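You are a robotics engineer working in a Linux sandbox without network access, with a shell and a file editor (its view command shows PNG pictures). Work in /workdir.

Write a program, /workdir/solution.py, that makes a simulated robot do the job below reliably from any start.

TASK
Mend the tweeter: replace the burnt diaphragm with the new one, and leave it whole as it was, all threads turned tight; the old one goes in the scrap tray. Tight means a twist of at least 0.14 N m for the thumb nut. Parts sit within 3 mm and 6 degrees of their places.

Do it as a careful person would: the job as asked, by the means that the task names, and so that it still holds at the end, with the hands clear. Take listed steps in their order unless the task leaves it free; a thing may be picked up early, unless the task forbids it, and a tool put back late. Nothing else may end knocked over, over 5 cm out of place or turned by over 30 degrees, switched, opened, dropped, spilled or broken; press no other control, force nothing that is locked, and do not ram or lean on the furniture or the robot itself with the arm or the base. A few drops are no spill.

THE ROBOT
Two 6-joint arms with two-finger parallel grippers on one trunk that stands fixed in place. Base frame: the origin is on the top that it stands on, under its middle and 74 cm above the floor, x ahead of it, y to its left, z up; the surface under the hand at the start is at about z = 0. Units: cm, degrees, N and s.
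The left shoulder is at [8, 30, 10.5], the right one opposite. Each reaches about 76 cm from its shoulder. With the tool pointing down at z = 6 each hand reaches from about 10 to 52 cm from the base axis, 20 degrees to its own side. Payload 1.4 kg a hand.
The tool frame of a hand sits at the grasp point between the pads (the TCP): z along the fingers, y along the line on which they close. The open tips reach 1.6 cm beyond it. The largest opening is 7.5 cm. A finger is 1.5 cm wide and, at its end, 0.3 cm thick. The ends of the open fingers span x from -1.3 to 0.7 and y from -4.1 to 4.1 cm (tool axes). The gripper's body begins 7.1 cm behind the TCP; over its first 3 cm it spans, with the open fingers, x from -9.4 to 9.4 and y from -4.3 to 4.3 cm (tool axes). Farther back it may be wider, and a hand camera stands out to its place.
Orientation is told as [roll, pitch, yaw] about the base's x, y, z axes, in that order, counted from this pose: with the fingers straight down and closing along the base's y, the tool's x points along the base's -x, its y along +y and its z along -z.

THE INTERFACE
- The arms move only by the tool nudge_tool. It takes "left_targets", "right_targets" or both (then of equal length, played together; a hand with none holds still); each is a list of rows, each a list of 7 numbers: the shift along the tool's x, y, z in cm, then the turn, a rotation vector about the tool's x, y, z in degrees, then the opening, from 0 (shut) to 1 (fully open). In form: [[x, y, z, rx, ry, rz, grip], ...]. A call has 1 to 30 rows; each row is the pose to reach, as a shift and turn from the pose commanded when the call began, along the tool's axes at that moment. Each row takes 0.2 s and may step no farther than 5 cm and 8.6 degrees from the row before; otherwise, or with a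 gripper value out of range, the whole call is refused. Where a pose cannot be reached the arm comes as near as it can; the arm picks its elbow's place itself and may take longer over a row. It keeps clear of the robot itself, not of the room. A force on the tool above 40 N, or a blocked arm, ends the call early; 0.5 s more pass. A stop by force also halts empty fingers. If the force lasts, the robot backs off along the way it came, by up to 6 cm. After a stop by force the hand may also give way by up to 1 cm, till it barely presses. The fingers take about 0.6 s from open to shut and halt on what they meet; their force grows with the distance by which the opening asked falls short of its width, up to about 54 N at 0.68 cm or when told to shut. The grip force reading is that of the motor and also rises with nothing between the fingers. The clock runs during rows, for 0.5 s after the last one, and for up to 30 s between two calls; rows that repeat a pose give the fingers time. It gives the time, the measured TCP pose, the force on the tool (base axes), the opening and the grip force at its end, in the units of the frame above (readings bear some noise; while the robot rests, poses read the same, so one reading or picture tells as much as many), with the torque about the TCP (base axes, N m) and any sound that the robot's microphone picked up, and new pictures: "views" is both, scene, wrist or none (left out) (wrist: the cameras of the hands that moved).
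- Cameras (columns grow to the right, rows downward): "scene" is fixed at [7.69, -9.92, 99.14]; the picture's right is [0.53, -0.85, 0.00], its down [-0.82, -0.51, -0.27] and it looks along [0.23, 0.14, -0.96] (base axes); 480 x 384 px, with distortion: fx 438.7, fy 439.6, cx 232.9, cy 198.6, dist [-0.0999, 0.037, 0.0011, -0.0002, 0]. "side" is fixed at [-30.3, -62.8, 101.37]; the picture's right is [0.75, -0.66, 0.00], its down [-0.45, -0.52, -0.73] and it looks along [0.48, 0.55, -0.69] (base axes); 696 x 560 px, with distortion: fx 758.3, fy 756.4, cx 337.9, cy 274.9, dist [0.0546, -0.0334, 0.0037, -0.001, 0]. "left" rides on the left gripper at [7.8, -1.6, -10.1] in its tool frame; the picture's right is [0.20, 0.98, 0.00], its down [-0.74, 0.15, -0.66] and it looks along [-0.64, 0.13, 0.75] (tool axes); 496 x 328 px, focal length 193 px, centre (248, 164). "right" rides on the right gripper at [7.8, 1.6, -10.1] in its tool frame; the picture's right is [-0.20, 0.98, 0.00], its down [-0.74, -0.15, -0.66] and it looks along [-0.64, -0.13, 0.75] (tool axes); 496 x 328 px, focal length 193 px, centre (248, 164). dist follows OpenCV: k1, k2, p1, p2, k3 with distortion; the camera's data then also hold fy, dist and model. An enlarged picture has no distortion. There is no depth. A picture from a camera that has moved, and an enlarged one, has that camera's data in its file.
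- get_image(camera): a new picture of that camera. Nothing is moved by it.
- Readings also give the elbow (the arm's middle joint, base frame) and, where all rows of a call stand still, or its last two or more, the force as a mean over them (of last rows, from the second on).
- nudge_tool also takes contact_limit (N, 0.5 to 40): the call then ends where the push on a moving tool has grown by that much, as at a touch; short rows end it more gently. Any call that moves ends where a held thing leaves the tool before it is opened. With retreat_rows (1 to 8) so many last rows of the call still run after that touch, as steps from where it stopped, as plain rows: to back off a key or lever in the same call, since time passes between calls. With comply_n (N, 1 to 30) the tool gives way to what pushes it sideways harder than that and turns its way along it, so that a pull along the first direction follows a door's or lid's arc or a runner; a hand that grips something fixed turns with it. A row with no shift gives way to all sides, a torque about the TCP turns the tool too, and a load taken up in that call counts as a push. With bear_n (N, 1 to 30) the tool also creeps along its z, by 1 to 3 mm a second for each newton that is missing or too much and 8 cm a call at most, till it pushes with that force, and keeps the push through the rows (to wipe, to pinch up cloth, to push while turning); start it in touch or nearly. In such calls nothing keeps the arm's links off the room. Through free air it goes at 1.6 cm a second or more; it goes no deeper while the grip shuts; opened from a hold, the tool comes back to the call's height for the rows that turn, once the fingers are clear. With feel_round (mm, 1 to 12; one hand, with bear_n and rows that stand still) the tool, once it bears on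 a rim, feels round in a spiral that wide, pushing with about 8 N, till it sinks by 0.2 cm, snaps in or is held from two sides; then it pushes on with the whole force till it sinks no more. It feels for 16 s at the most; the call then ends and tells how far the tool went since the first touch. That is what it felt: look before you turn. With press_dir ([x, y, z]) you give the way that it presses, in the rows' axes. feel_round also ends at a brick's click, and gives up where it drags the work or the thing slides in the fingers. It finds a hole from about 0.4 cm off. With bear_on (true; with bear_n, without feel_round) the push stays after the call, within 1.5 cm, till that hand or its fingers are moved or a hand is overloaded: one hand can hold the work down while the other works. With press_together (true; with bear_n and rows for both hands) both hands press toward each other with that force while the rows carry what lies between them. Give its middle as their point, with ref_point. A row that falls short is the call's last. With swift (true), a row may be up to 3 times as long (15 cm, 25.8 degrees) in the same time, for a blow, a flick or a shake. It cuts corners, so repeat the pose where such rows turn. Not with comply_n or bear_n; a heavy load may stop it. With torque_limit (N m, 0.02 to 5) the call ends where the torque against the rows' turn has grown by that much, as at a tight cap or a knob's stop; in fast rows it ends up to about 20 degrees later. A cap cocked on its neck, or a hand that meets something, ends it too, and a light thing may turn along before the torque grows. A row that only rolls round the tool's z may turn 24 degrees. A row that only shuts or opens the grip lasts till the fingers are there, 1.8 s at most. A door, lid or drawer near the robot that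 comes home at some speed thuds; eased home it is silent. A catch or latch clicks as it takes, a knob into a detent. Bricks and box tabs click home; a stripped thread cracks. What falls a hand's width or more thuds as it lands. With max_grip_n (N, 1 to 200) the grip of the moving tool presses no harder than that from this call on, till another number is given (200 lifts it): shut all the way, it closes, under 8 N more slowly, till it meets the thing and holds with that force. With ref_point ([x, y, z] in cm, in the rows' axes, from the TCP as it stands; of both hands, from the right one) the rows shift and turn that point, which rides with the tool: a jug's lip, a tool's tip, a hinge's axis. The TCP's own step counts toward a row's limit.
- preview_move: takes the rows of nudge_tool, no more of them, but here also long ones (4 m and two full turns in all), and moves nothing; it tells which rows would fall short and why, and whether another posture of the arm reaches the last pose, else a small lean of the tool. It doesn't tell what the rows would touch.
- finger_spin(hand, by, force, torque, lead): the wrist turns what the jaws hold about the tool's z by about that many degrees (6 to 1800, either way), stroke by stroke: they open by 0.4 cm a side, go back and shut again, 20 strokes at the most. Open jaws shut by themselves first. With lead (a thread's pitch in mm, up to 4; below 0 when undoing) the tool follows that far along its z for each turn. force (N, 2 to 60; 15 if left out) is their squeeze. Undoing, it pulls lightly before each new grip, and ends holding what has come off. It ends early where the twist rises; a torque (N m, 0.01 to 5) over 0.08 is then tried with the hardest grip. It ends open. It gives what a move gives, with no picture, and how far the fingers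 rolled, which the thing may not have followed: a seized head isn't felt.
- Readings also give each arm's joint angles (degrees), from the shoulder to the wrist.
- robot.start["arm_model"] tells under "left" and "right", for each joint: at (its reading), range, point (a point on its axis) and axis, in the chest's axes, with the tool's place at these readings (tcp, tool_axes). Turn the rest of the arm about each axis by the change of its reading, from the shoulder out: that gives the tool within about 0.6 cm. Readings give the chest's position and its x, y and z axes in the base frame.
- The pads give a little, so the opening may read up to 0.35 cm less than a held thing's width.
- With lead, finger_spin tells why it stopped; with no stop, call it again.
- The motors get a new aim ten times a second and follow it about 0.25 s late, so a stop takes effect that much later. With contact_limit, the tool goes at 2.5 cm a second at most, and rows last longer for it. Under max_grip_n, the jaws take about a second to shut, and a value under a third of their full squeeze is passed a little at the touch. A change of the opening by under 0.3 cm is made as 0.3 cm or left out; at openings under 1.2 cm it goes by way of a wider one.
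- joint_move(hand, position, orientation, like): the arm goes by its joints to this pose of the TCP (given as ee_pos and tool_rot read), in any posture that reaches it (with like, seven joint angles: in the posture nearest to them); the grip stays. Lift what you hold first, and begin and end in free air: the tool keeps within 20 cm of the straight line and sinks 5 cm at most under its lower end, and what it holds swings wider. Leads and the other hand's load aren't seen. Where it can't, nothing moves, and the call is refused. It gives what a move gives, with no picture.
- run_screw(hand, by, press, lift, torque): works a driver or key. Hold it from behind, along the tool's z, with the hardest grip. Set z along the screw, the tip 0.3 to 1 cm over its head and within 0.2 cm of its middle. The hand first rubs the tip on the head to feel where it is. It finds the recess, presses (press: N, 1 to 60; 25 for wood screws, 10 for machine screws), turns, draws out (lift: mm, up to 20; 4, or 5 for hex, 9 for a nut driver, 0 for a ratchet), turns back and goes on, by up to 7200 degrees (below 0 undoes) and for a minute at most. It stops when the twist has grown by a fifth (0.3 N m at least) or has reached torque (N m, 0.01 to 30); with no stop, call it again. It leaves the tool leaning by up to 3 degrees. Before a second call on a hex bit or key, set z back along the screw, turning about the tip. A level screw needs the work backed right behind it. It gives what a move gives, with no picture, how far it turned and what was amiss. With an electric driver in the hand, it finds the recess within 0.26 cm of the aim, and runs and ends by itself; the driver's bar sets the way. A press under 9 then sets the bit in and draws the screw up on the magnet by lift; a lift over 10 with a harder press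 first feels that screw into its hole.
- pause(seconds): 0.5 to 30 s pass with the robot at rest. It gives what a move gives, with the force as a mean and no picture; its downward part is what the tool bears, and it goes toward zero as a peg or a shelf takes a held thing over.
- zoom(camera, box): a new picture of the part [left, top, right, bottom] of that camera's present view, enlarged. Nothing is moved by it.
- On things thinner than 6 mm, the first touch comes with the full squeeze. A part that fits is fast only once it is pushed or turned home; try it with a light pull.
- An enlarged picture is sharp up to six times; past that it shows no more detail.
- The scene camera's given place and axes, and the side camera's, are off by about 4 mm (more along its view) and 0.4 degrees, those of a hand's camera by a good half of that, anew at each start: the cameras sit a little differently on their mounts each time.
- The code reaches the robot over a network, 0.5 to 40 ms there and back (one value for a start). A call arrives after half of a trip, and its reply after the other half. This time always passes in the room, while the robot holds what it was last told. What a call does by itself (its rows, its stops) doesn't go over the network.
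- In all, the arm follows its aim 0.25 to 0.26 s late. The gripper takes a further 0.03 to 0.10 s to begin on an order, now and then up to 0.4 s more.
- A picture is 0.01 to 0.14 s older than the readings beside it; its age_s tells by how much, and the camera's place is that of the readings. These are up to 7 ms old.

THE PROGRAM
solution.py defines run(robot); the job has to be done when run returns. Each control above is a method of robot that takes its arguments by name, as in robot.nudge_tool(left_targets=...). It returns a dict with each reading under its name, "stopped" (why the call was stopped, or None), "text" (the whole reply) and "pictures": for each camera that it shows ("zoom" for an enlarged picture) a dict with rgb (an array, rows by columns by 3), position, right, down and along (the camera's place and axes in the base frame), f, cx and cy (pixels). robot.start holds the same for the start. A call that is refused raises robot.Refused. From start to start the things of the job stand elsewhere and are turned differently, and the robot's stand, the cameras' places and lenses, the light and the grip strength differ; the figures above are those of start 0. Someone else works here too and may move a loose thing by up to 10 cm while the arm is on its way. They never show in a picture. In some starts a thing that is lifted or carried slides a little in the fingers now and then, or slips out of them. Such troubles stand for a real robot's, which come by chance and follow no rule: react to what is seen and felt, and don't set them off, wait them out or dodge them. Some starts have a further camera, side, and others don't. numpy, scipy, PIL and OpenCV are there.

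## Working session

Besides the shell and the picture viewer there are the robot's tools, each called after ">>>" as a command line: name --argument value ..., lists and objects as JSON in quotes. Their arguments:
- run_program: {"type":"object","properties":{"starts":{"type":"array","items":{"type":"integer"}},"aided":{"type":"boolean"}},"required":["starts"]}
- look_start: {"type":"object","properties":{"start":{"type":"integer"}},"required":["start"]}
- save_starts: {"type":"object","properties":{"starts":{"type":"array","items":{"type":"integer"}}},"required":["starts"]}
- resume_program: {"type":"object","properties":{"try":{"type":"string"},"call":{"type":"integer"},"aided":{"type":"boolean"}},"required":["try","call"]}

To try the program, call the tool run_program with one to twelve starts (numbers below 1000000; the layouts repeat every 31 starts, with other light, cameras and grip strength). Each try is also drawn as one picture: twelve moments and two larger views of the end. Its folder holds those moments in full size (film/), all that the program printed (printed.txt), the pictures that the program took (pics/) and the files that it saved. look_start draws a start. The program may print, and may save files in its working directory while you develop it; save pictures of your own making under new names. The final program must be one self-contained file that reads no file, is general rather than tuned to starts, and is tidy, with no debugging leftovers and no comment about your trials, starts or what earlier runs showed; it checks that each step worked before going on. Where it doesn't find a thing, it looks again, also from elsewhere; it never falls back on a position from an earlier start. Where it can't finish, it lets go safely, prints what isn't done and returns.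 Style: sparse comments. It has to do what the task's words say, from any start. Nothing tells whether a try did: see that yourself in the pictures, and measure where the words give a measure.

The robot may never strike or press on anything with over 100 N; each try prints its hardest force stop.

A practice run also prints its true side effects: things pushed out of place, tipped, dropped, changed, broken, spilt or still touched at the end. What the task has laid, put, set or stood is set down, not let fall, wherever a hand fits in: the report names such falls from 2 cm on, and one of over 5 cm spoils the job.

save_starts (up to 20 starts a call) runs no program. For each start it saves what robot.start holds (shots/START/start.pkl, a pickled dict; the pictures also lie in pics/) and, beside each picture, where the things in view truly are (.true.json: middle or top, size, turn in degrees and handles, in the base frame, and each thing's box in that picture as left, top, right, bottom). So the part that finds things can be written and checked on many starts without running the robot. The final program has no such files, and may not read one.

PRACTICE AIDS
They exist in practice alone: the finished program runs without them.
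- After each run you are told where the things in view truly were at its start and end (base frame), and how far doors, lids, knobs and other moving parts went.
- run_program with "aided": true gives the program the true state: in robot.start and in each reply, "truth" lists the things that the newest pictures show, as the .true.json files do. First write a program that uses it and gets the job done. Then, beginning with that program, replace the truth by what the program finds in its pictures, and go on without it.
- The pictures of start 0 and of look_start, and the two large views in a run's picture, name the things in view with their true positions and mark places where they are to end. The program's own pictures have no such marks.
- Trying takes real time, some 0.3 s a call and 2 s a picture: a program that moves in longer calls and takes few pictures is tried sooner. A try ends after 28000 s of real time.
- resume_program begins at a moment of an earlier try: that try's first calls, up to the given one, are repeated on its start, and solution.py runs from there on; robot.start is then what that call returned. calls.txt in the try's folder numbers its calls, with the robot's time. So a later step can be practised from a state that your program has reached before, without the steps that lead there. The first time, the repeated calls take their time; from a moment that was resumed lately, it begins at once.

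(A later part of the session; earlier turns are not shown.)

```bash
cd /workdir && grep " R " runs/055_start459/log.txt | grep "rspot\|R spot\|FAKE\|push\|find\|TROUB\|plan\|CRASH\|took\|exam" | sed 's/thumb //; s/  */ /g' | cut -c1-110 | awk '/FAKE nut 3/{f=1} f' | head -22; echo; grep " R " runs/055_start457/log.txt | grep -i "new dia\|flipped" | cut -c1-130 | head -12; cat pk.py
```

```text
[521 875s] R FAKE nut 3 [ 5.18 3.67 -11.76]
[521 875s] R plan nut 3 left 10 0.00
[524 885s] R exam nut 3 0.00 [ 3.26 -1.27 0. -0. -0. 0. ] s151_ex
[524 885s] R TROUBLE the nut 3 is not where it was
[528 890s] R find nut 3 -0.03 [45.61 25.56 1.94] 58.00 s152_find
[535 900s] R find nut 3 0.95 [39.96 26. 1.9 ] 2.77 s157_find
[536 900s] R exam nut 3 0.95 [ 0.03 0.06 -0.1 -1.66 -0.21 0.01] s158_ex
[537 902s] R plan nut 3 left 10 60.00
[540 909s] R exam nut 3 0.94 [ 0.02 0.17 -0.13 0.82 -0.35 -0.03] s159_ex
[542 911s] R exam nut 3 0.87 [-0.02 -0.13 0.05 1.51 -0.06 0.14] s160_ex
[546 914s] R TROUBLE the hand is blocked
[548 917s] R plan nut 3 left 10 60.00
[551 924s] R exam nut 3 0.93 [ 0.01 -0.03 0.01 0.75 -0.53 -0.01] s161_ex
[553 926s] R exam nut 3 0.87 [-0.03 -0.01 -0.02 2.03 -0.09 0.07] s162_ex
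[557 929s] R TROUBLE the hand is blocked
[559 932s] R plan nut 3 left 10 60.00
[562 939s] R exam nut 3 0.94 [ 0.05 0.01 -0. 0.16 -0.65 -0.01] s163_ex
[564 941s] R exam nut 3 0.85 [-0.06 -0.01 0.02 1.55 -0.4 0.1 ] s164_ex
[569 945s] R TROUBLE the hand is blocked
[571 948s] R plan nut 3 left 10 60.00
[574 955s] R exam nut 3 0.94 [ 0.02 0. -0.02 -0.11 -0.09 -0.01] s165_ex
[576 957s] R exam nut 3 0.86 [ 0. -0.04 0.04 1.27 0.26 0.03] s166_ex

[31 43s] R find new diaphragm 1.00 [24.71  8.25  2.59] 0.84 s017_find
[32 43s] R exam new diaphragm 1.00 [-0.01  0.01  0.02  0.05  0.16 -0.  ] s018_ex
[258 490s] R FAKE new diaphragm [ 1.91 -4.28  5.53]
[258 490s] R plan new diaphragm right 25 -7.50
[261 501s] R exam new diaphragm 0.17 [-0.29  2.52  0.63 -1.1  -1.93 -0.09] s056_ex
[261 501s] R TROUBLE the new diaphragm is not where it was
[267 517s] R find new diaphragm 1.00 [25.02  8.63  2.68] 42.60 s057_find
[268 517s] R exam new diaphragm 0.79 [-0.06 -0.11 -0.22 -2.48 -1.35  1.73] s058_ex
[269 520s] R push new diaphragm right [-7.95  2.39  2.1 ] [-5.95 -3.44  0.  ]
[281 553s] R push new diaphragm right [-7.95  2.39  2.1 ] [-5.95 -3.44  0.  ]
[291 568s] R push new diaphragm right [-7.95  2.39  2.1 ] [-5.95 -3.44  0.  ]
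[301 583s] R push new diaphragm right [-7.95  2.39  2.1 ] [-5.95 -3.44  0.  ]
import sys,glob,cv2,numpy as np
from mont import mont
# pk.py cols width run_start:sNNN ...
cols,w=int(sys.argv[1]),int(sys.argv[2]); ims=[];L=[]
for a in sys.argv[3:]:
    r,ss=a.split(':')
    for s in ss.split(','):
        f=sorted(glob.glob(f'runs/{r.replace("_","_start")}/s{int(s):03d}_*.jpg'))[0]; i=cv2.imread(f); k=min(w/i.shape[1],w*.7/i.shape[0])
        ims.append(cv2.resize(i,None,fx=k,fy=k,interpolation=cv2.INTER_AREA)); L.append(r.split('_')[1]+' '+f.split('/')[-1][1:-4])
mont(ims,cols,'v/a.jpg',L)
```

```bash
cd /workdir && python3 pk.py 3 400 055_454:100,101,102 055_457:57,58 055_459:160; grep "s101_find" -A2 runs/055_start454/log.txt | cut -c1-150; grep -B8 "TROUBLE the hand is blocked" runs/055_start459/log.txt | head -9 | sed 's/nudge_ //; s/ Tz.* q [-0-9.]* [-0-9.]*//; s/  */ /g' | cut -c1-200; grep "R patches" runs/055_start454/log.txt | tail -4 | sed 's/array//g; s/  */ /g' | cut -c1-260
```

```text
[352 603s] R find thumb nut 1 0.74 [35.64 -8.17 -2.71] 92.21 s101_find
[353 603s] R exam thumb nut 1 0.72 [ 0.02 -0.16 -0.36 -0.    0.84  0.1 ] s102_ex
[354 603s] R tray 0.75 [ 39.75 -14.7    1.1 ] 85.40 s103_tray
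[539 909s] . l 5>[-0.12 0.36 2.71 -0.65 -0.17 -3.95 0.43] p [40.83 25.38 8.01] [ -2.7 -10.8 54.2] F [0.4, 0.3, -0.5] left_mean force: [-0.21, -0.25, 1.16] | right_mean force: [0.03, 0.17, -0.02]
[540 909s] R exam thumb nut 3 0.94 [ 0.02 0.17 -0.13 0.82 -0.35 -0.03] s159_ex
[541 911s] . l 3>[ 0.49 0.31 3.17 -0.07 0.17 -0.29 0.43] {'contact_limit': 18} p [40.79 25.57 4.84] [ -2.6 -10.8 54.5] F [0.1, 0.0, 0.8] 
[542 911s] R exam thumb nut 3 0.87 [-0.02 -0.13 0.05 1.51 -0.06 0.14] s160_ex
[543 912s] . l 2>[ 0.37 0.03 1.45 -0.02 0.16 -0. 0.43] {'contact_limit': 18} p [40.69 25.51 3.61] [ -2.8 -10.8 54.5] F [1.5, 0.9, 10.9] 
[544 913s] . l 1>[ 0.04 -0.1 0.27 -0.12 0.21 -0.04 0.43] {'contact_limit': 18} p [40.71 25.44 3.59] [ -2.5 -10.2 54.5] F [-1.4, 1.4, 14.7] 
[545 914s] . l 1>[-0.01 -0.05 0.27 0.18 -0.4 0. 0.43] {'contact_limit': 18} p [40.67 25.44 3.52] [ -2.6 -10.2 54.5] F [-1.9, 0.3, 19.1] 
[546 914s] . l 1>[ 0.01 0.05 -0.27 -0.18 0.4 -0. 0.43] p [40.67 25.44 3.57] [ -2.8 -10. 54.4] F [-3.2, 2.0, 12.6] 
[546 914s] R TROUBLE the hand is blocked
[348 596s] R patches 1 [(0.29, ([35.5 , -7. , 1.94]))] s097_survey
[348 596s] R patches 1 [(0.29, ([35.5 , -7. , 1.94])), (0.3, ([35.5 , -7. , 1.94]))] s098_survey
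[350 596s] R patches 1 [(0.11, ([35.75, -6. , 1.94])), (0.06, ([43.75, -7.75, 1.94])), (0.05, ([39.5 , -7.5 , 1.94]))] s099_survey
[350 596s] R patches 1 [(0.11, ([35.75, -6. , 1.94])), (0.06, ([43.75, -7.75, 1.94])), (0.05, ([39.5 , -7.5 , 1.94])), (0.08, ([35.75, -6. , 1.94]))] s100_survey
```

View /workdir/v/a.jpg

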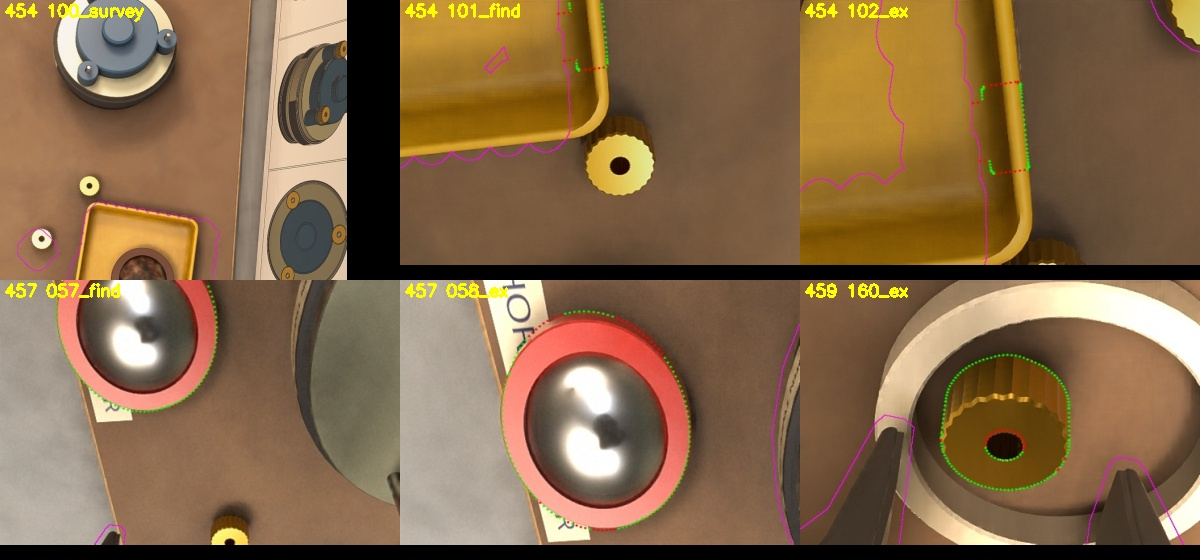

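```bash
cd /workdir && python3 - <<'EOF'
from ed import *
cut('g_hands',"    def take(self, part, goal=None):","    def expect_grip(",'''    def descend(self, arm, G):
        """Down to the grasp G, or to a little above it where a fingertip lands on something low."""
        try:
            arm.settle(G, 0.1, 0.7, pace=1)
        except Trouble:
            if not 0 < arm.pose[2, 3] - G[2, 3] < 0.55:
                raise
            arm.shift([0, 0, 0.4])
            arm.settle(raised(G, 0.45), 0.1, 0.7, pace=1)

    def approach(self, part, goal):
        """Bring a hand's open fingers round the part; that hand's arm."""
        for _ in range(3):
            plan = self.plan(part, goal) or self.plan(part)
            if plan is None:
                self.dislodge(part)
                raise Trouble(f'no hand could take the {part.name} where it lay')
            arm, lean, yaw = plan
            log('R plan', part.name, arm.side, lean, yaw - arm.bearing(part.pose[:3, 3]))  #DEV
            self.wake(arm)
            arm.fingers(part.spread)
            self.hover(arm, part.grasp(part.pose, yaw, lean))
            if self.confirm(arm, part, 2.2) < 0.7:
                break
        arm.settle(raised(part.grasp(part.pose, yaw, lean), 1.5), 0.25, 0.8, pace=1.5)
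        self.confirm(arm, part)
        for _ in range(2):
            self.descend(arm, part.grasp(part.pose, yaw, lean))
            if self.confirm(arm, part, strict=False) < 0.2:
                break
        log('R took', part.name, between(part.grasp(part.pose, yaw, lean), arm.pose))  #DEV
        return arm

    def take(self, part, goal=None):
        """Close a hand on the part and lift it; that hand's arm. After a failure the part is looked for anew."""
        try:
            arm = self.approach(part, goal)
        except Trouble:
            if part.pose is not None:
                part.misses += 1
                if not part.mounted:
                    part.lose(part.pose)
            raise
        arm.fingers(0, max_grip_n=part.force)
        self.expect_grip(arm, part)
        rise = part.depth + 1 if self.on_tweeter(part) else 1.5
        self.lift(arm, part, inv(arm.pose) @ part.pose, rise)
        return arm

''')
sub('b_vis','''            if material == BRASS:
                twin = self.mirrored(likeliest(fits)[0], pivot)
                fits.append(self.match(shape, [twin], material, 0, spread, pivot, 0.15))
                fits = [(T, share - self.doubt(shape, T)) for T, share in fits]
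''','''            if material == BRASS:
                fits += [self.match(shape, guesses[:1], material, reach, spread, pivot) for reach in (1.2, 0.5)]
                twin = self.mirrored(likeliest(fits)[0], pivot)
                fits.append(self.match(shape, [twin], material, 0, spread, pivot, 0.15))
                fits = [(T, share - self.doubt(shape, T)) for T, share in fits]
            fits = [(T, share * (apply(T, pivot)[2] > 0)) for T, share in fits]
''')
sub('f_bench','''        seen, share = likeliest(view.match(part.shape, [T], part.material, far, [0.5, 0.5, 0.5, 4, 4, 5], part.pivot)
''','''        guesses = [levelled(T, part.pivot), T] if any_attitude else [T]
        seen, share = likeliest(view.match(part.shape, guesses, part.material, far, [0.5, 0.5, 0.5, 4, 4, 5], part.pivot)
''')
sub('f_bench','either_side','any_attitude',0)
sub('f_bench','''        if tilt_of(seen) < (9 if part in self.nuts else 3):
            return upright(apply(seen, part.pivot) - part.pivot, heading_of(seen))
        return seen
''','''        return levelled(seen, part.pivot) if tilt_of(seen) < (9 if part in self.nuts else 3) else seen
''')
sub('a_geo','''def wrap(angle''','''def levelled(T, pivot):
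    return upright(apply(T, pivot) - pivot, heading_of(T))


def wrap(angle''')
EOF
cat > t.py <<'EOF'
exec(open('cpl.py').read())
nut=thumb_nut(0)
v,data=load('runs/055_start454/s101_find.pkl'); t=time.time()
T,share=v.search(nut.shape,nut.attitudes(data[1]),BRASS,nut.pivot); print(data[1],share,apply(T,nut.pivot),tilt_of(T),time.time()-t)
d=diaphragm('x'); v,data=load('runs/055_start457/s058_ex.pkl'); T=data[1]
for g in (levelled(T,d.pivot),T):
    for far in (.5,0):
        S,share=v.match(d.shape,[g],RED,far,[.5,.5,.5,4,4,5],d.pivot); print(share,apply(S,d.pivot),tilt_of(S))
EOF
python3 t.py
```

```text
[35.5  -7.    1.94] 0.927710843373494 [34.98 -7.2   2.63] 1.4055566423076467 1.0729143619537354
0.9465648854961832 [24.73  8.26  2.56] 1.044608448754106
0.9465648854961832 [24.73  8.26  2.56] 1.0467597428214226
0.7878787878787878 [24.95  8.51  2.46] 43.442490890807306
0.7727272727272727 [24.95  8.52  2.47] 43.60438110334567
```

```bash
cd /workdir && ./mk.sh exp/shuffle.py; export OMP_NUM_THREADS=1; python3 mock.py 4 2>&1 | tail -3 | cut -c1-250;  rm -f s[0-9][0-9][0-9]_*.jpg s[0-9][0-9][0-9]_*.pkl log.txt cp_s_*.pkl
```

```text
4 The tweeter is mended.;    short 0 t 383 cpu 33 r10 r10 r25 r10 r10 r10 r10 ['[ -6.45 -11.5    1.2 ]'] [['-77.00', '70.00']]
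```

>>> run_program --starts '[454,457,459,472,475,478,481,484,487,491,494,495]'

```text
start 454: the program ran to its end; ended at 1136 s after 681 calls; force stops 0; side effects: none; picture: runs/056_start454/film.png
truly, at the start (base frame, cm): new diaphragm middle [25.2, 13.0, 2.1], turned 54.0 degrees; back cover middle [37.0, 7.5, 8.5], turned -90.0 degrees; thumb nut middle [33.9, 3.5, 9.6], turned -90.0 degrees; thumb nut middle [40.8, 7.5, 9.6], turned -90.0 degrees; thumb nut middle [33.9, 11.5, 9.6], turned -90.0 degrees; scrap tray top [40.2, -14.0, 1.5], turned -93.0 degrees; scrap tray middle [40.2, -14.0, 2.4], turned -93.0 degrees; tweeter magnet middle [36.2, 7.5, 5.6], turned -90.0 degrees; brown job board middle [35.7, 7.5, 1.0], turned -90.0 degrees; tweeter leaflet middle [61.8, 4.5, 13.3], turned -91.0 degrees
truly, at the end (base frame, cm): back cover middle [37.0, 7.6, 8.5], turned -90.0 degrees; thumb nut middle [33.9, 3.5, 9.6], turned 38.0 degrees; thumb nut middle [40.8, 7.5, 9.6], turned 0.0 degrees; thumb nut middle [33.9, 11.5, 9.6], turned 178.0 degrees; burnt diaphragm middle [41.1, -14.1, 2.5], turned -60.0 degrees; scrap tray top [40.2, -14.0, 1.5], turned -93.0 degrees; valve carton middle [21.2, -85.8, 1.2], turned -10.0 degrees; brown mailer left inner wall middle [9.7, -95.7, 0.2], turned to -0.0 degrees (shut 90.0, open 0.0)
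truly, parts that move: brown mailer left inner wall turns from 90 (shut) to 0 (open) degrees: -0 at the start, -0 to -0 on the way, -0 at the end
3 troubles; The tweeter is mended.

start 457: the program ran to its end; ended at 1145 s after 689 calls; force stops 0; side effects: none; picture: runs/056_start457/film.png
truly, at the start (base frame, cm): new diaphragm middle [24.9, 7.3, 2.1], turned -138.0 degrees; back cover middle [37.0, 7.5, 8.5], turned -90.0 degrees; thumb nut middle [33.9, 3.5, 9.6], turned -90.0 degrees; thumb nut middle [40.8, 7.5, 9.6], turned -90.0 degrees; thumb nut middle [33.9, 11.5, 9.6], turned -90.0 degrees; scrap tray top [40.2, -14.0, 1.5], turned -93.0 degrees; scrap tray middle [40.2, -14.0, 2.4], turned -93.0 degrees; tweeter magnet middle [36.2, 7.5, 5.6], turned -90.0 degrees; brown job board middle [35.7, 7.5, 1.0], turned -90.0 degrees; tweeter leaflet middle [61.9, 7.5, 13.3], turned -91.0 degrees
truly, at the end (base frame, cm): new diaphragm middle [36.2, 7.5, 7.1], turned -144.0 degrees; back cover middle [37.0, 7.6, 8.5], turned -90.0 degrees; thumb nut middle [33.9, 3.5, 9.6], turned -110.0 degrees; thumb nut middle [40.8, 7.5, 9.6], turned -62.0 degrees; thumb nut middle [33.9, 11.5, 9.6], turned -154.0 degrees; burnt diaphragm middle [40.8, -14.1, 2.5], turned -124.0 degrees; scrap tray top [40.2, -14.0, 1.5], turned -93.0 degrees; valve carton middle [21.2, -85.8, 1.2], turned -10.0 degrees; brown mailer left inner wall middle [9.7, -95.7, 0.2], turned to -0.0 degrees (shut 90.0, open 0.0)
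truly, parts that move: brown mailer left inner wall turns from 90 (shut) to 0 (open) degrees: -0 at the start, -0 to -0 on the way, -0 at the end
4 troubles; The tweeter is mended.

start 459: the program ran to its end; ended at 1107 s after 705 calls; force stops 0; side effects: none; picture: runs/056_start459/film.png
truly, at the start (base frame, cm): new diaphragm middle [37.6, 20.9, 2.1], turned -74.0 degrees; back cover middle [37.0, 7.5, 8.5], turned -90.0 degrees; thumb nut middle [33.9, 3.5, 9.6], turned -90.0 degrees; thumb nut middle [40.8, 7.5, 9.6], turned -90.0 degrees; thumb nut middle [33.9, 11.5, 9.6], turned -90.0 degrees; scrap tray top [40.2, -14.0, 1.5], turned -93.0 degrees; scrap tray middle [40.2, -14.0, 2.4], turned -93.0 degrees; tweeter magnet middle [36.2, 7.5, 5.6], turned -90.0 degrees; brown job board middle [35.7, 7.5, 1.0], turned -90.0 degrees; tweeter leaflet middle [62.0, 6.3, 13.3], turned -93.0 degrees
truly, at the end (base frame, cm): back cover middle [37.1, 7.5, 8.5], turned -90.0 degrees; thumb nut middle [33.9, 3.5, 9.6], turned -105.0 degrees; thumb nut middle [40.8, 7.5, 9.6], turned -173.0 degrees; thumb nut middle [33.9, 11.5, 9.6], turned -150.0 degrees; burnt diaphragm middle [41.0, -14.2, 2.5], turned -60.0 degrees; scrap tray top [40.2, -14.0, 1.5], turned -93.0 degrees; valve carton middle [21.2, -85.8, 1.2], turned -10.0 degrees; brown mailer left inner wall middle [9.7, -95.7, 0.2], turned to -0.0 degrees (shut 90.0, open 0.0)
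truly, parts that move: brown mailer left inner wall turns from 90 (shut) to 0 (open) degrees: -0 at the start, -0 to -0 on the way, -0 at the end
5 troubles; The tweeter is mended.

start 472: the program ran to its end; ended at 1238 s after 801 calls; force stops 0; side effects: none; picture: runs/056_start472/film.png
truly, at the start (base frame, cm): new diaphragm middle [38.8, 14.9, 2.1], turned 95.0 degrees; back cover middle [32.0, 2.5, 8.5], turned -90.0 degrees; thumb nut middle [28.9, -1.5, 9.6], turned -90.0 degrees; thumb nut middle [35.8, 2.5, 9.6], turned -90.0 degrees; thumb nut middle [28.9, 6.5, 9.6], turned -90.0 degrees; scrap tray top [35.2, -19.0, 1.5], turned -93.0 degrees; scrap tray middle [35.2, -19.0, 2.4], turned -93.0 degrees; tweeter leaflet middle [56.7, 5.7, 13.3], turned -90.0 degrees; tweeter magnet middle [31.2, 2.5, 5.6], turned -90.0 degrees; brown job board middle [30.7, 2.5, 1.0], turned -90.0 degrees
truly, at the end (base frame, cm): new diaphragm middle [31.1, 2.5, 7.1], turned 146.0 degrees; back cover middle [32.0, 2.5, 8.5], turned -90.0 degrees; thumb nut middle [28.9, -1.5, 9.6], turned -71.0 degrees; thumb nut middle [35.8, 2.5, 9.6], turned -129.0 degrees; thumb nut middle [28.9, 6.5, 9.6], turned 156.0 degrees; burnt diaphragm middle [35.8, -19.0, 2.5], turned -79.0 degrees; scrap tray top [35.2, -19.0, 1.5], turned -93.0 degrees; valve carton middle [16.2, -90.8, 1.2], turned -10.0 degrees; scrap tray middle [35.2, -19.0, 2.4], turned -93.0 degrees
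4 troubles; The tweeter is mended.

start 475: the program ran to its end; ended at 1147 s after 652 calls; force stops 0; side effects: none; picture: runs/056_start475/film.png
truly, at the start (base frame, cm): new diaphragm middle [33.4, 5.6, 2.1], turned -32.0 degrees; back cover middle [37.0, -7.5, 8.5], turned -90.0 degrees; thumb nut middle [33.9, -11.5, 9.6], turned -90.0 degrees; thumb nut middle [40.8, -7.5, 9.6], turned -90.0 degrees; thumb nut middle [33.9, -3.5, 9.6], turned -90.0 degrees; scrap tray top [37.1, -20.9, 1.5], turned 4.0 degrees; scrap tray middle [37.1, -20.9, 2.4], turned 4.0 degrees; tweeter magnet middle [36.2, -7.5, 5.6], turned -90.0 degrees; brown job board middle [35.7, -7.5, 1.0], turned -90.0 degrees; tweeter leaflet middle [61.4, -6.8, 13.3], turned -90.0 degrees
truly, at the end (base frame, cm): new diaphragm middle [36.1, -7.5, 7.1], turned -56.0 degrees; back cover middle [37.0, -7.6, 8.5], turned -90.0 degrees; thumb nut middle [33.9, -11.5, 9.6], turned -179.0 degrees; thumb nut middle [40.8, -7.5, 9.6], turned -171.0 degrees; thumb nut middle [33.9, -3.5, 9.6], turned -100.0 degrees; burnt diaphragm middle [37.1, -20.9, 2.5], turned -20.0 degrees; scrap tray top [37.1, -20.9, 1.5], turned 4.0 degrees; scrap tray middle [37.1, -20.9, 2.4], turned 4.0 degrees; valve carton middle [21.2, -100.8, 1.2], turned -10.0 degrees
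3 troubles; The tweeter is mended.

start 478: the program ran to its end; ended at 1065 s after 676 calls; force stops 0; side effects: none; picture: runs/056_start478/film.png
truly, at the start (base frame, cm): new diaphragm middle [40.1, 39.7, 2.1], turned 12.0 degrees; back cover middle [32.0, 12.5, 8.5], turned -90.0 degrees; thumb nut middle [28.9, 8.5, 9.6], turned -90.0 degrees; thumb nut middle [35.8, 12.5, 9.6], turned -90.0 degrees; thumb nut middle [28.9, 16.5, 9.6], turned -90.0 degrees; scrap tray top [35.2, -9.0, 1.5], turned -93.0 degrees; tweeter magnet middle [31.2, 12.5, 5.6], turned -90.0 degrees; brown job board middle [30.7, 12.5, 1.0], turned -90.0 degrees; tweeter leaflet middle [57.9, 13.1, 13.3], turned -90.0 degrees; scrap tray middle [35.2, -9.0, 2.4], turned -93.0 degrees
truly, at the end (base frame, cm): back cover middle [32.0, 12.5, 8.5], turned -90.0 degrees; thumb nut middle [28.9, 8.5, 9.6], turned -156.0 degrees; thumb nut middle [35.8, 12.5, 9.6], turned -147.0 degrees; thumb nut middle [28.9, 16.5, 9.6], turned -107.0 degrees; burnt diaphragm middle [36.0, -9.3, 2.5], turned -119.0 degrees; scrap tray top [35.2, -9.0, 1.5], turned -93.0 degrees; valve carton middle [16.2, -80.8, 1.2], turned -10.0 degrees; brown mailer left inner wall middle [4.7, -90.7, 0.2], turned to -0.0 degrees (shut 90.0, open 0.0); brown mailer left wall top middle [4.7, -93.8, 0.2], turned to -0.0 degrees (shut 90.0, open 0.0); brown mailer left back ear middle [12.6, -98.1, 0.2], turned to 0.0 degrees (shut 90.0, open 0.0)
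truly, parts that move: brown mailer left inner wall turns from 90 (shut) to 0 (open) degrees: -0 at the start, -0 to -0 on the way, -0 at the end; brown mailer left lid wing turns from 90 (shut) to 0 (open) degrees: 0 at the start, 0 to 0 on the way, 0 at the end; brown mailer left back ear turns from 90 (shut) to 0 (open) degrees: 0 at the start, 0 to 0 on the way, 0 at the end; brown mailer left wall top turns from 90 (shut) to 0 (open) degrees: -0 at the start, -0 to -0 on the way, -0 at the end
6 troubles; The tweeter is mended.

start 481: the program ran to its end; ended at 1043 s after 612 calls; force stops 0; side effects: none; picture: runs/056_start481/film.png
truly, at the start (base frame, cm): new diaphragm middle [39.8, 14.2, 2.2], turned 14.0 degrees; back cover middle [32.0, -7.5, 8.5], turned -90.0 degrees; thumb nut middle [28.9, -11.5, 9.6], turned -90.0 degrees; thumb nut middle [35.8, -7.5, 9.6], turned -90.0 degrees; thumb nut middle [28.9, -3.5, 9.6], turned -90.0 degrees; scrap tray top [35.2, -29.0, 1.5], turned -93.0 degrees; scrap tray middle [35.2, -29.0, 2.4], turned -93.0 degrees; tweeter magnet middle [31.2, -7.5, 5.6], turned -90.0 degrees; tweeter leaflet middle [56.5, -9.0, 13.3], turned -90.0 degrees; brown job board middle [30.7, -7.5, 1.0], turned -90.0 degrees
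truly, at the end (base frame, cm): new diaphragm middle [31.2, -7.5, 7.1], turned -19.0 degrees; back cover middle [32.0, -7.6, 8.5], turned -90.0 degrees; thumb nut middle [28.9, -11.5, 9.6], turned -147.0 degrees; thumb nut middle [35.8, -7.5, 9.6], turned -7.0 degrees; thumb nut middle [28.9, -3.5, 9.6], turned -110.0 degrees; burnt diaphragm middle [35.6, -29.0, 2.5], turned -92.0 degrees; scrap tray top [35.2, -29.0, 1.5], turned -93.0 degrees; scrap tray middle [35.2, -29.0, 2.4], turned -93.0 degrees
3 troubles; The tweeter is mended.

start 484: the program ran to its end; ended at 1098 s after 660 calls; force stops 0; side effects: none; picture: runs/056_start484/film.png
truly, at the start (base frame, cm): new diaphragm middle [43.0, 38.2, 2.1], turned 134.0 degrees; back cover middle [37.0, 12.5, 8.5], turned -90.0 degrees; thumb nut middle [33.9, 8.5, 9.6], turned -90.0 degrees; thumb nut middle [40.8, 12.5, 9.6], turned -90.0 degrees; thumb nut middle [33.9, 16.5, 9.6], turned -90.0 degrees; scrap tray top [40.2, -9.0, 1.5], turned -93.0 degrees; tweeter magnet middle [36.2, 12.5, 5.6], turned -90.0 degrees; brown job board middle [35.7, 12.5, 1.0], turned -90.0 degrees; scrap tray middle [40.2, -9.0, 2.4], turned -93.0 degrees; tweeter leaflet middle [61.4, 13.0, 13.3], turned -89.0 degrees
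truly, at the end (base frame, cm): back cover middle [37.0, 12.5, 8.5], turned -90.0 degrees; thumb nut middle [33.9, 8.5, 9.6], turned -162.0 degrees; thumb nut middle [40.8, 12.5, 9.6], turned -85.0 degrees; thumb nut middle [33.9, 16.5, 9.6], turned -171.0 degrees; burnt diaphragm middle [40.9, -9.2, 2.5], turned -124.0 degrees; scrap tray top [40.2, -9.0, 1.5], turned -93.0 degrees; valve carton middle [21.2, -80.8, 1.2], turned -10.0 degrees; brown mailer left inner wall middle [9.7, -90.7, 0.2], turned to -0.0 degrees (shut 90.0, open 0.0); brown mailer left wall top middle [9.7, -93.8, 0.2], turned to -0.0 degrees (shut 90.0, open 0.0); brown mailer left lid wing middle [25.7, -99.0, 0.2], turned to 0.0 degrees (shut 90.0, open 0.0); brown mailer left outer wall middle [9.7, -97.0, 0.2], turned to -0.0 degrees (shut 90.0, open 0.0)
truly, parts that move: brown mailer left inner wall turns from 90 (shut) to 0 (open) degrees: -0 at the start, -0 to -0 on the way, -0 at the end; brown mailer left wall top turns from 90 (shut) to 0 (open) degrees: -0 at the start, -0 to -0 on the way, -0 at the end; brown mailer left lid wing turns from 90 (shut) to 0 (open) degrees: 0 at the start, 0 to 0 on the way, 0 at the end; brown mailer left outer wall turns from 90 (shut) to 0 (open) degrees: -0 at the start, -0 to -0 on the way, -0 at the end
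6 troubles; The tweeter is mended.

start 487: the program ran to its end; ended at 1028 s after 631 calls; force stops 0; side effects: none; picture: runs/056_start487/film.png
truly, at the start (base frame, cm): new diaphragm middle [19.5, 0.7, 2.1], turned -88.0 degrees; back cover middle [32.0, 7.5, 8.5], turned -90.0 degrees; thumb nut middle [28.9, 3.5, 9.6], turned -90.0 degrees; thumb nut middle [35.8, 7.5, 9.6], turned -90.0 degrees; thumb nut middle [28.9, 11.5, 9.6], turned -90.0 degrees; scrap tray top [35.2, -14.0, 1.5], turned -93.0 degrees; scrap tray middle [35.2, -14.0, 2.4], turned -93.0 degrees; tweeter magnet middle [31.2, 7.5, 5.6], turned -90.0 degrees; brown job board middle [30.7, 7.5, 1.0], turned -90.0 degrees; tweeter leaflet middle [56.0, 7.5, 13.3], turned -90.0 degrees
truly, at the end (base frame, cm): back cover middle [32.0, 7.5, 8.5], turned -90.0 degrees; thumb nut middle [28.9, 3.5, 9.6], turned -180.0 degrees; thumb nut middle [35.8, 7.5, 9.6], turned -153.0 degrees; thumb nut middle [28.9, 11.5, 9.6], turned -156.0 degrees; burnt diaphragm middle [35.8, -14.0, 2.5], turned -66.0 degrees; scrap tray top [35.2, -14.0, 1.5], turned -93.0 degrees; valve carton middle [16.2, -85.8, 1.2], turned -10.0 degrees; brown mailer left inner wall middle [4.7, -95.7, 0.2], turned to -0.0 degrees (shut 90.0, open 0.0)
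truly, parts that move: brown mailer left inner wall turns from 90 (shut) to 0 (open) degrees: -0 at the start, -0 to -0 on the way, -0 at the end
2 troubles; The tweeter is mended.

start 491: the program ran to its end; ended at 1159 s after 717 calls; force stops 0; side effects: none; picture: runs/056_start491/film.png
truly, at the start (base frame, cm): new diaphragm middle [32.1, 26.2, 2.2], turned 167.0 degrees; back cover middle [32.0, 2.5, 8.5], turned -90.0 degrees; thumb nut middle [28.9, -1.5, 9.6], turned -90.0 degrees; thumb nut middle [35.8, 2.5, 9.6], turned -90.0 degrees; thumb nut middle [28.9, 6.5, 9.6], turned -90.0 degrees; scrap tray top [35.2, -19.0, 1.5], turned -93.0 degrees; scrap tray middle [35.2, -19.0, 2.4], turned -93.0 degrees; tweeter magnet middle [31.2, 2.5, 5.6], turned -90.0 degrees; brown job board middle [30.7, 2.5, 1.0], turned -90.0 degrees; tweeter leaflet middle [57.2, 1.6, 13.3], turned -92.0 degrees
truly, at the end (base frame, cm): new diaphragm middle [31.2, 2.6, 7.1], turned 122.0 degrees; back cover middle [32.0, 2.5, 8.5], turned -91.0 degrees; thumb nut middle [28.9, -1.5, 9.6], turned 64.0 degrees; thumb nut middle [35.8, 2.5, 9.6], turned -148.0 degrees; thumb nut middle [28.9, 6.5, 9.6], turned 102.0 degrees; burnt diaphragm middle [35.6, -19.1, 2.5], turned -118.0 degrees; scrap tray top [35.2, -19.0, 1.5], turned -93.0 degrees; valve carton middle [16.2, -90.8, 1.2], turned -10.0 degrees; scrap tray middle [35.2, -19.0, 2.4], turned -93.0 degrees
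6 troubles; The tweeter is mended.

start 494: the program ran to its end; ended at 1160 s after 683 calls; force stops 0; side effects: none; picture: runs/056_start494/film.png
truly, at the start (base frame, cm): new diaphragm middle [44.9, 6.9, 2.1], turned 38.0 degrees; back cover middle [37.0, -7.5, 8.5], turned -90.0 degrees; thumb nut middle [33.9, -11.5, 9.6], turned -90.0 degrees; thumb nut middle [40.8, -7.5, 9.6], turned -90.0 degrees; thumb nut middle [33.9, -3.5, 9.6], turned -90.0 degrees; scrap tray top [40.2, -29.0, 1.5], turned -93.0 degrees; scrap tray middle [40.2, -29.0, 2.4], turned -93.0 degrees; tweeter magnet middle [36.2, -7.5, 5.6], turned -90.0 degrees; brown job board middle [35.7, -7.5, 1.0], turned -90.0 degrees; tweeter leaflet middle [62.7, -10.5, 13.3], turned -90.0 degrees
truly, at the end (base frame, cm): new diaphragm middle [36.1, -7.4, 7.1], turned 17.0 degrees; back cover middle [37.0, -7.5, 8.5], turned -90.0 degrees; thumb nut middle [33.9, -11.5, 9.6], turned 171.0 degrees; thumb nut middle [40.8, -7.5, 9.6], turned -92.0 degrees; thumb nut middle [33.9, -3.5, 9.6], turned -71.0 degrees; burnt diaphragm middle [40.5, -28.8, 2.5], turned -87.0 degrees; scrap tray top [40.2, -29.0, 1.5], turned -93.0 degrees; scrap tray middle [40.2, -29.0, 2.4], turned -93.0 degrees
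4 troubles; The tweeter is mended.

start 495: the program ran to its end; ended at 1216 s after 742 calls; force stops 0; side effects: none; picture: runs/056_start495/film.png
truly, at the start (base frame, cm): new diaphragm middle [27.1, 20.5, 2.1], turned -51.0 degrees; back cover middle [37.0, 7.5, 8.5], turned -90.0 degrees; thumb nut middle [33.9, 3.5, 9.6], turned -90.0 degrees; thumb nut middle [40.8, 7.5, 9.6], turned -90.0 degrees; thumb nut middle [33.9, 11.5, 9.6], turned -90.0 degrees; scrap tray top [40.2, -14.0, 1.5], turned -93.0 degrees; scrap tray middle [40.2, -14.0, 2.4], turned -93.0 degrees; tweeter magnet middle [36.2, 7.5, 5.6], turned -90.0 degrees; brown job board middle [35.7, 7.5, 1.0], turned -90.0 degrees; tweeter leaflet middle [61.8, 7.0, 13.3], turned -92.0 degrees
truly, at the end (base frame, cm): back cover middle [37.0, 7.5, 8.5], turned -90.0 degrees; thumb nut middle [33.9, 3.5, 9.6], turned 161.0 degrees; thumb nut middle [40.8, 7.5, 9.6], turned 158.0 degrees; thumb nut middle [33.9, 11.5, 9.6], turned -86.0 degrees; burnt diaphragm middle [41.1, -14.1, 2.5], turned -68.0 degrees; scrap tray top [40.2, -14.0, 1.5], turned -93.0 degrees; valve carton middle [21.2, -85.8, 1.2], turned -10.0 degrees; brown mailer left inner wall middle [9.7, -95.7, 0.2], turned to -0.0 degrees (shut 90.0, open 0.0)
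truly, parts that move: brown mailer left inner wall turns from 90 (shut) to 0 (open) degrees: -0 at the start, -0 to -0 on the way, -0 at the end
5 troubles; The tweeter is mended.
```

```bash
cd /workdir; cp -r src src_v7; grep -H "TROUBLE" runs/056_*/log.txt | grep -v "not where it was" | sed 's/runs.056_start//; s/.log.txt//' | cut -c1-110; for s in 472 495 491; do echo == $s; grep " R " runs/056_start$s/log.txt | grep "R find\|TROUB" | sed 's/thumb //; s/  */ /g' | cut -c1-80 | awk '{ if ($4=="find") printf "%s ", $(NF>9?7:7); else print "\n" $0 }' | head -20; done
```

```text
472:[286 501s] R TROUBLE no bare place is seen for the new diaphragm
472:[323 543s] R TROUBLE there is no room to turn the new diaphragm over
478:[216 412s] R TROUBLE something lies under the burnt diaphragm
484:[188 377s] R TROUBLE the back cover slipped out of the fingers
491:[216 418s] R TROUBLE the burnt diaphragm slipped out of the fingers
495:[491 810s] R TROUBLE the thumb nut 2 slipped out of the fingers
== 472
1.00 
[233 450s] R TROUBLE the new diaphragm is not where it was
0.80 
[286 501s] R TROUBLE no bare place is seen for the new diaphragm
0.93 
[323 543s] R TROUBLE there is no room to turn the new diaphragm over
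1.00 0.99 1.00 
[594 915s] R TROUBLE the nut 2 is not where it was
0.96 == 495
1.00 
[261 487s] R TROUBLE the new diaphragm is not where it was
0.17 1.00 
[357 582s] R TROUBLE the nut 1 is not where it was
-0.07 0.92 
[458 750s] R TROUBLE the nut 2 is not where it was
0.00 0.99 
[491 810s] R TROUBLE the nut 2 slipped out of the fingers
0.96 
[592 987s] R TROUBLE the nut 3 is not where it was
0.37 0.98 == 491
1.00 
[216 418s] R TROUBLE the burnt diaphragm slipped out of the fingers
0.90 
[255 481s] R TROUBLE the new diaphragm is not where it was
0.15 1.00 
[305 535s] R TROUBLE the back cover is not where it was
0.52 0.98 
[357 599s] R TROUBLE the nut 1 is not where it was
0.00 0.94 
[469 786s] R TROUBLE the nut 2 is not where it was
0.81 
[575 950s] R TROUBLE the nut 3 is not where it was
0.00 0.92 
```

```bash
cd /workdir && grep " R " runs/056_start472/log.txt | grep -v "patches\|checkpoint\|R sight" | sed 's/thumb //; s/  */ /g' | cut -c1-120 | awk '/FAKE new/{f=1} /FAKE back/{f=0} f' | head -56; echo; grep " R " runs/056_start478/log.txt | grep -B7 -A8 "something lies" | grep -v "patches\|checkpoint" | sed 's/  */ /g' | cut -c1-120
```

```text
[229 434s] R FAKE new diaphragm [ -5.47 4.04 -27.97]
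[229 434s] R plan new diaphragm left 10 0.00
[233 450s] R exam new diaphragm 0.21 [ 2.15 -3.24 -0.17 -0.25 2.01 -0.03] s054_ex
[233 450s] R TROUBLE the new diaphragm is not where it was
[237 455s] R find new diaphragm 0.80 [38.94 13.8 2.1 ] 2.83 s055_find
[238 455s] R exam new diaphragm 1.00 [-0.18 0.28 0.46 -1.7 -1.2 -0.01] s056_ex
[238 455s] R flipped 179.23
[239 458s] R plan new diaphragm left 40 -52.50
[242 463s] R exam new diaphragm 0.60 [ 0.08 0.07 -0.09 -0.05 0.15 0.03] s057_ex
[244 464s] R exam new diaphragm 0.60 [ 0. -0.05 -0.01 -0.18 -0.37 -0. ] s058_ex
[248 467s] R exam new diaphragm 0.52 [-0.06 -0.17 0.06 -0.05 -0.01 -0. ] s059_ex
[248 467s] R took new diaphragm [-0.06 -0.08 0.05 -0.34 -0.13 0.23]
[251 470s] R inhand new diaphragm 0.51 [-0.01 -0.13 0.03 -0.79 -0.24 0. ] s060_held
[252 470s] R inhand new diaphragm 0.46 [-0.04 -0.06 -0.04 0.27 0.33 0.01] s061_held
[252 470s] R tip left 20 [3.86 6.56 9.74] [3.26 5.52 5.7 ]
[265 488s] R inhand new diaphragm 0.38 [ 0.08 -0.05 0.07 -8.44 3.33 2.38] s066_held
[266 488s] R inhand new diaphragm 0.43 [-0.08 -0.45 0.21 -6.45 0.26 5.36] s067_held
[267 488s] R inhand new diaphragm 0.21 [ 0.03 -0.04 -0.09 1.5 -1.87 0.49] s068_held
[268 488s] R inhand new diaphragm 0.32 [-0.39 -0.85 -0.15 -4.91 0.12 -1.87] s069_held
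[269 488s] R inhand new diaphragm 0.53 [ 0.12 0.27 0.28 11.37 -2.15 -0.01] s070_held
[270 488s] R inhand new diaphragm 0.42 [ 0.54 1.24 -0.09 10.05 -3.57 3.96] s071_held
[271 488s] R inhand new diaphragm 0.15 [ 0.11 0.22 -0.06 -3.19 3.71 1.08] s072_held
[272 488s] R inhand new diaphragm 0.33 [ 0.95 1.57 0.05 18.12 -0.43 2.29] s073_held
[273 488s] R inhand new diaphragm 0.16 [ 0.04 0.12 -0. 1.55 -1.49 -0.88] s074_held
[274 488s] R inhand new diaphragm 0.15 [-0.09 -0.6 0. -1.03 -6.48 1.76] s075_held
[275 488s] R inhand new diaphragm 0.21 [ 0.1 -0.08 0.14 -4.18 2.38 0.08] s076_held
[276 488s] R inhand new diaphragm 0.48 [-0.07 -0.44 0.21 -6.36 0.26 5.31] s077_held
[276 488s] R spot new diaphragm [-2.67 21.9 3.8 ] 70.00 5.92 4
[278 494s] R bare 43 115 421 s078_bare
[278 494s] R spot new diaphragm [-6.42 26.9 3.8 ] 70.00 6.72 0
[280 496s] R bare 22 38 421 s079_bare
[280 496s] R spot new diaphragm [-10.17 25.65 3.8 ] 70.00 6.45 0
[282 498s] R bare 21 26 421 s080_bare
[282 498s] R spot new diaphragm [-10.17 24.4 3.8 ] 70.00 6.37 0
[284 499s] R bare 18 28 421 s081_bare
[284 499s] R spot new diaphragm [-11.42 23.15 3.8 ] 70.00 6.02 0
[286 501s] R bare 37 43 421 s082_bare
[286 501s] R TROUBLE no bare place is seen for the new diaphragm
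[288 504s] R spot new diaphragm [-0.17 29.4 3.8 ] 70.00 6.85 1
[290 507s] R bare 18 35 421 s083_bare
[290 507s] R spot new diaphragm [ 3.58 28.15 3.8 ] 70.00 6.74 0
[292 508s] R bare 32 44 421 s084_bare
[292 508s] R spot new diaphragm [ 4.83 26.9 3.8 ] 70.00 6.74 0
[294 510s] R bare 32 47 421 s085_bare
[294 510s] R spot new diaphragm [ 6.08 25.65 3.8 ] 70.00 6.66 0
[296 511s] R bare 9 33 421 s086_bare
[297 511s] R inhand new diaphragm 0.34 [ 0.04 0.13 0.21 2.57 1.28 -1.25] s087_held
[298 511s] R inhand new diaphragm 0.70 [-0.04 -0.24 -0.19 10.73 0.2 0.94] s088_held
[301 516s] R down new diaphragm [ 0.01 -0. -0.2 0. 0.09 -0.29]
[302 518s] R down new diaphragm [-0.02 0.05 -0.21 0.2 0.12 -0.39]
[307 527s] R find new diaphragm 0.93 [37.89 25.95 2.44] 6.24 s089_find
[308 527s] R exam new diaphragm 0.91 [-0. -0.01 0.01 -0.17 0.26 0. ] s090_ex
[308 527s] R flipped 173.47
[309 529s] R plan new diaphragm left 40 -7.50
[312 535s] R exam new diaphragm 0.94 [ 0.02 -0.05 0.02 0.22 0.45 -0.06] s091_ex
[314 537s] R exam new diaphragm 0.96 [ 0.02 -0.07 -0.03 -0.09 -0.55 0.02] s092_ex

[206 397s] R sight left 0.89 [ 0.06 0.02 -0.02 -0.01 0.08 -0.15] s049_tw
[206 397s] R took burnt diaphragm [ 0.06 -0.05 -0.02 -0.03 0.17 -0.14]
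[209 400s] R inhand burnt diaphragm 0.86 [ 0.02 -0. 0.09 -0.26 0.4 0.01] s050_held
[211 404s] R tray 0.94 [35.3 -9.2 1.1] 88.40 s051_tray
[212 404s] R inhand burnt diaphragm 1.00 [-0. 0. 0.01 0.1 0.19 -0.01] s052_held
[215 410s] R down burnt diaphragm [ 0.04 -0.07 0.92 0.21 -0.1 -0.15]
[216 412s] R down burnt diaphragm [ 0.04 -0.05 0.83 0.08 -0.13 -0.18]
[216 412s] R TROUBLE something lies under the burnt diaphragm
[218 414s] R spot burnt diaphragm [ -7.36 -20.17 1.7 ] 0.00 6.86 0
[220 417s] R bare 0 263 421 s053_bare
[221 417s] R inhand burnt diaphragm 0.56 [-0.09 0.08 -0.23 -4.37 -2.8 0. ] s054_held
[222 417s] R inhand burnt diaphragm 1.00 [-0.03 0.02 -0.52 0.06 0.33 -4.36] s055_held
[224 421s] R down burnt diaphragm [ 0.02 0.1 0.37 0.07 -0.01 -0.48]
[225 423s] R down burnt diaphragm [ 0.02 0.09 0.37 0.07 -0.01 -0.48]
[228 425s] R exam burnt diaphragm 0.98 [ 0.05 -0.06 0.02 -0.22 0.03 0. ] s056_ex
```

```bash
cd /workdir && grep -c "R flipped" runs/*/log.txt | grep -v ":0" | sed 's/runs.//; s/.log.txt//; s/_start/_/' | tr '\n' ' '; cat > t.py <<'EOF'
exec(open('cpl.py').read())
import re
rows=[]
for f in sorted(glob.glob('runs/0[2-5]*/log.txt')):
    L=[l for l in open(f) if ' R ' in l]
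    for i,l in enumerate(L[:-2]):
        m=re.search(r'R find (new diaphragm|back cover)',l)
        if m and 'R exam' in L[i+1]:
            fn=f[:-7]+L[i+1].split()[-1]+'.pkl'
            if not os.path.exists(fn): continue
            v,(name,T)=load(fn); part=diaphragm('x') if 'new' in name else back_cover()
            seen,share=likeliest(v.match(part.shape,[levelled(T,part.pivot),T],part.material,far,[.5,.5,.5,4,4,5],part.pivot) for far in (.5,0))
            if share<.55: continue
            _,uv,N,own,outer=v.outline(np.array(part.shape),inv(v.pose)@seen@part.flip); inner=own!=part.material
            val=v.edges(uv,N,own,outer,4)[1][inner].mean() if inner.sum()>20 else 0
            rows.append((name[:3],round(float(val),2),fn[5:-4].replace('_start','_'),round(float(tilt_of(seen))),seen))
pickle.dump(rows,open('v/flip.pkl','wb'))
for k in ('new','bac'):
    r=sorted([x for x in rows if x[0]==k],key=lambda x:-x[1]); print(k,len(r),[x[1:4] for x in r[:22]],np.percentile([x[1] for x in r],[25,50,75]))
EOF
OMP_NUM_THREADS=1 python3 t.py
```

```text
031_153:2 032_160:1 033_169:1 037_240:11 037_243:1 038_240:1 039_153:2 040_153:1 041_153:2 042_153:1 056_472:4 new 183 [(1.0, '023_153/s119_ex', 1), (1.0, '023_153/s129_ex', 0), (1.0, '023_153/s269_ex', 1), (1.0, '029_153/s119_ex', 0), (1.0, '030_153/s119_ex', 1), (1.0, '030_153/s131_ex', 1), (1.0, '030_153/s143_ex', 1), (1.0, '031_153/s131_ex', 1), (1.0, '031_153/s143_ex', 1), (1.0, '037_240/s074_ex', 0), (1.0, '037_240/s076_ex', 0), (1.0, '037_240/s078_ex', 0), (1.0, '037_240/s080_ex', 0), (1.0, '037_240/s082_ex', 0), (1.0, '037_240/s084_ex', 0), (1.0, '037_240/s086_ex', 0), (1.0, '037_240/s088_ex', 0), (1.0, '037_240/s090_ex', 0), (1.0, '037_240/s092_ex', 0), (1.0, '037_240/s094_ex', 0), (1.0, '038_240/s074_ex', 0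), (1.0, '039_153/s131_ex', 1)] [0.07 0.1  0.12]
bac 93 [(1.0, '027_160/s094_ex', 0), (1.0, '027_160/s104_ex', 0), (1.0, '027_160/s109_ex', 0), (1.0, '027_160/s119_ex', 0), (1.0, '027_160/s124_ex', 0), (1.0, '027_160/s134_ex', 0), (1.0, '027_160/s139_ex', 0), (1.0, '032_160/s094_ex', 0), (1.0, '037_243/s051_ex', 0), (0.95, '027_160/s144_ex', 1), (0.91, '027_160/s099_ex', 1), (0.91, '027_160/s114_ex', 1), (0.91, '027_160/s129_ex', 1), (0.85, '022_104/s119_ex', 2), (0.85, '022_104/s124_ex', 2), (0.84, '022_104/s139_ex', 2), (0.84, '022_104/s144_ex', 2), (0.84, '033_169/s094_ex', 1), (0.83, '022_104/s104_ex', 2), (0.83, '022_104/s109_ex', 2), (0.83, '022_104/s114_ex', 2), (0.83, '022_104/s129_ex', 2)] [0.   0.   0.83]
```

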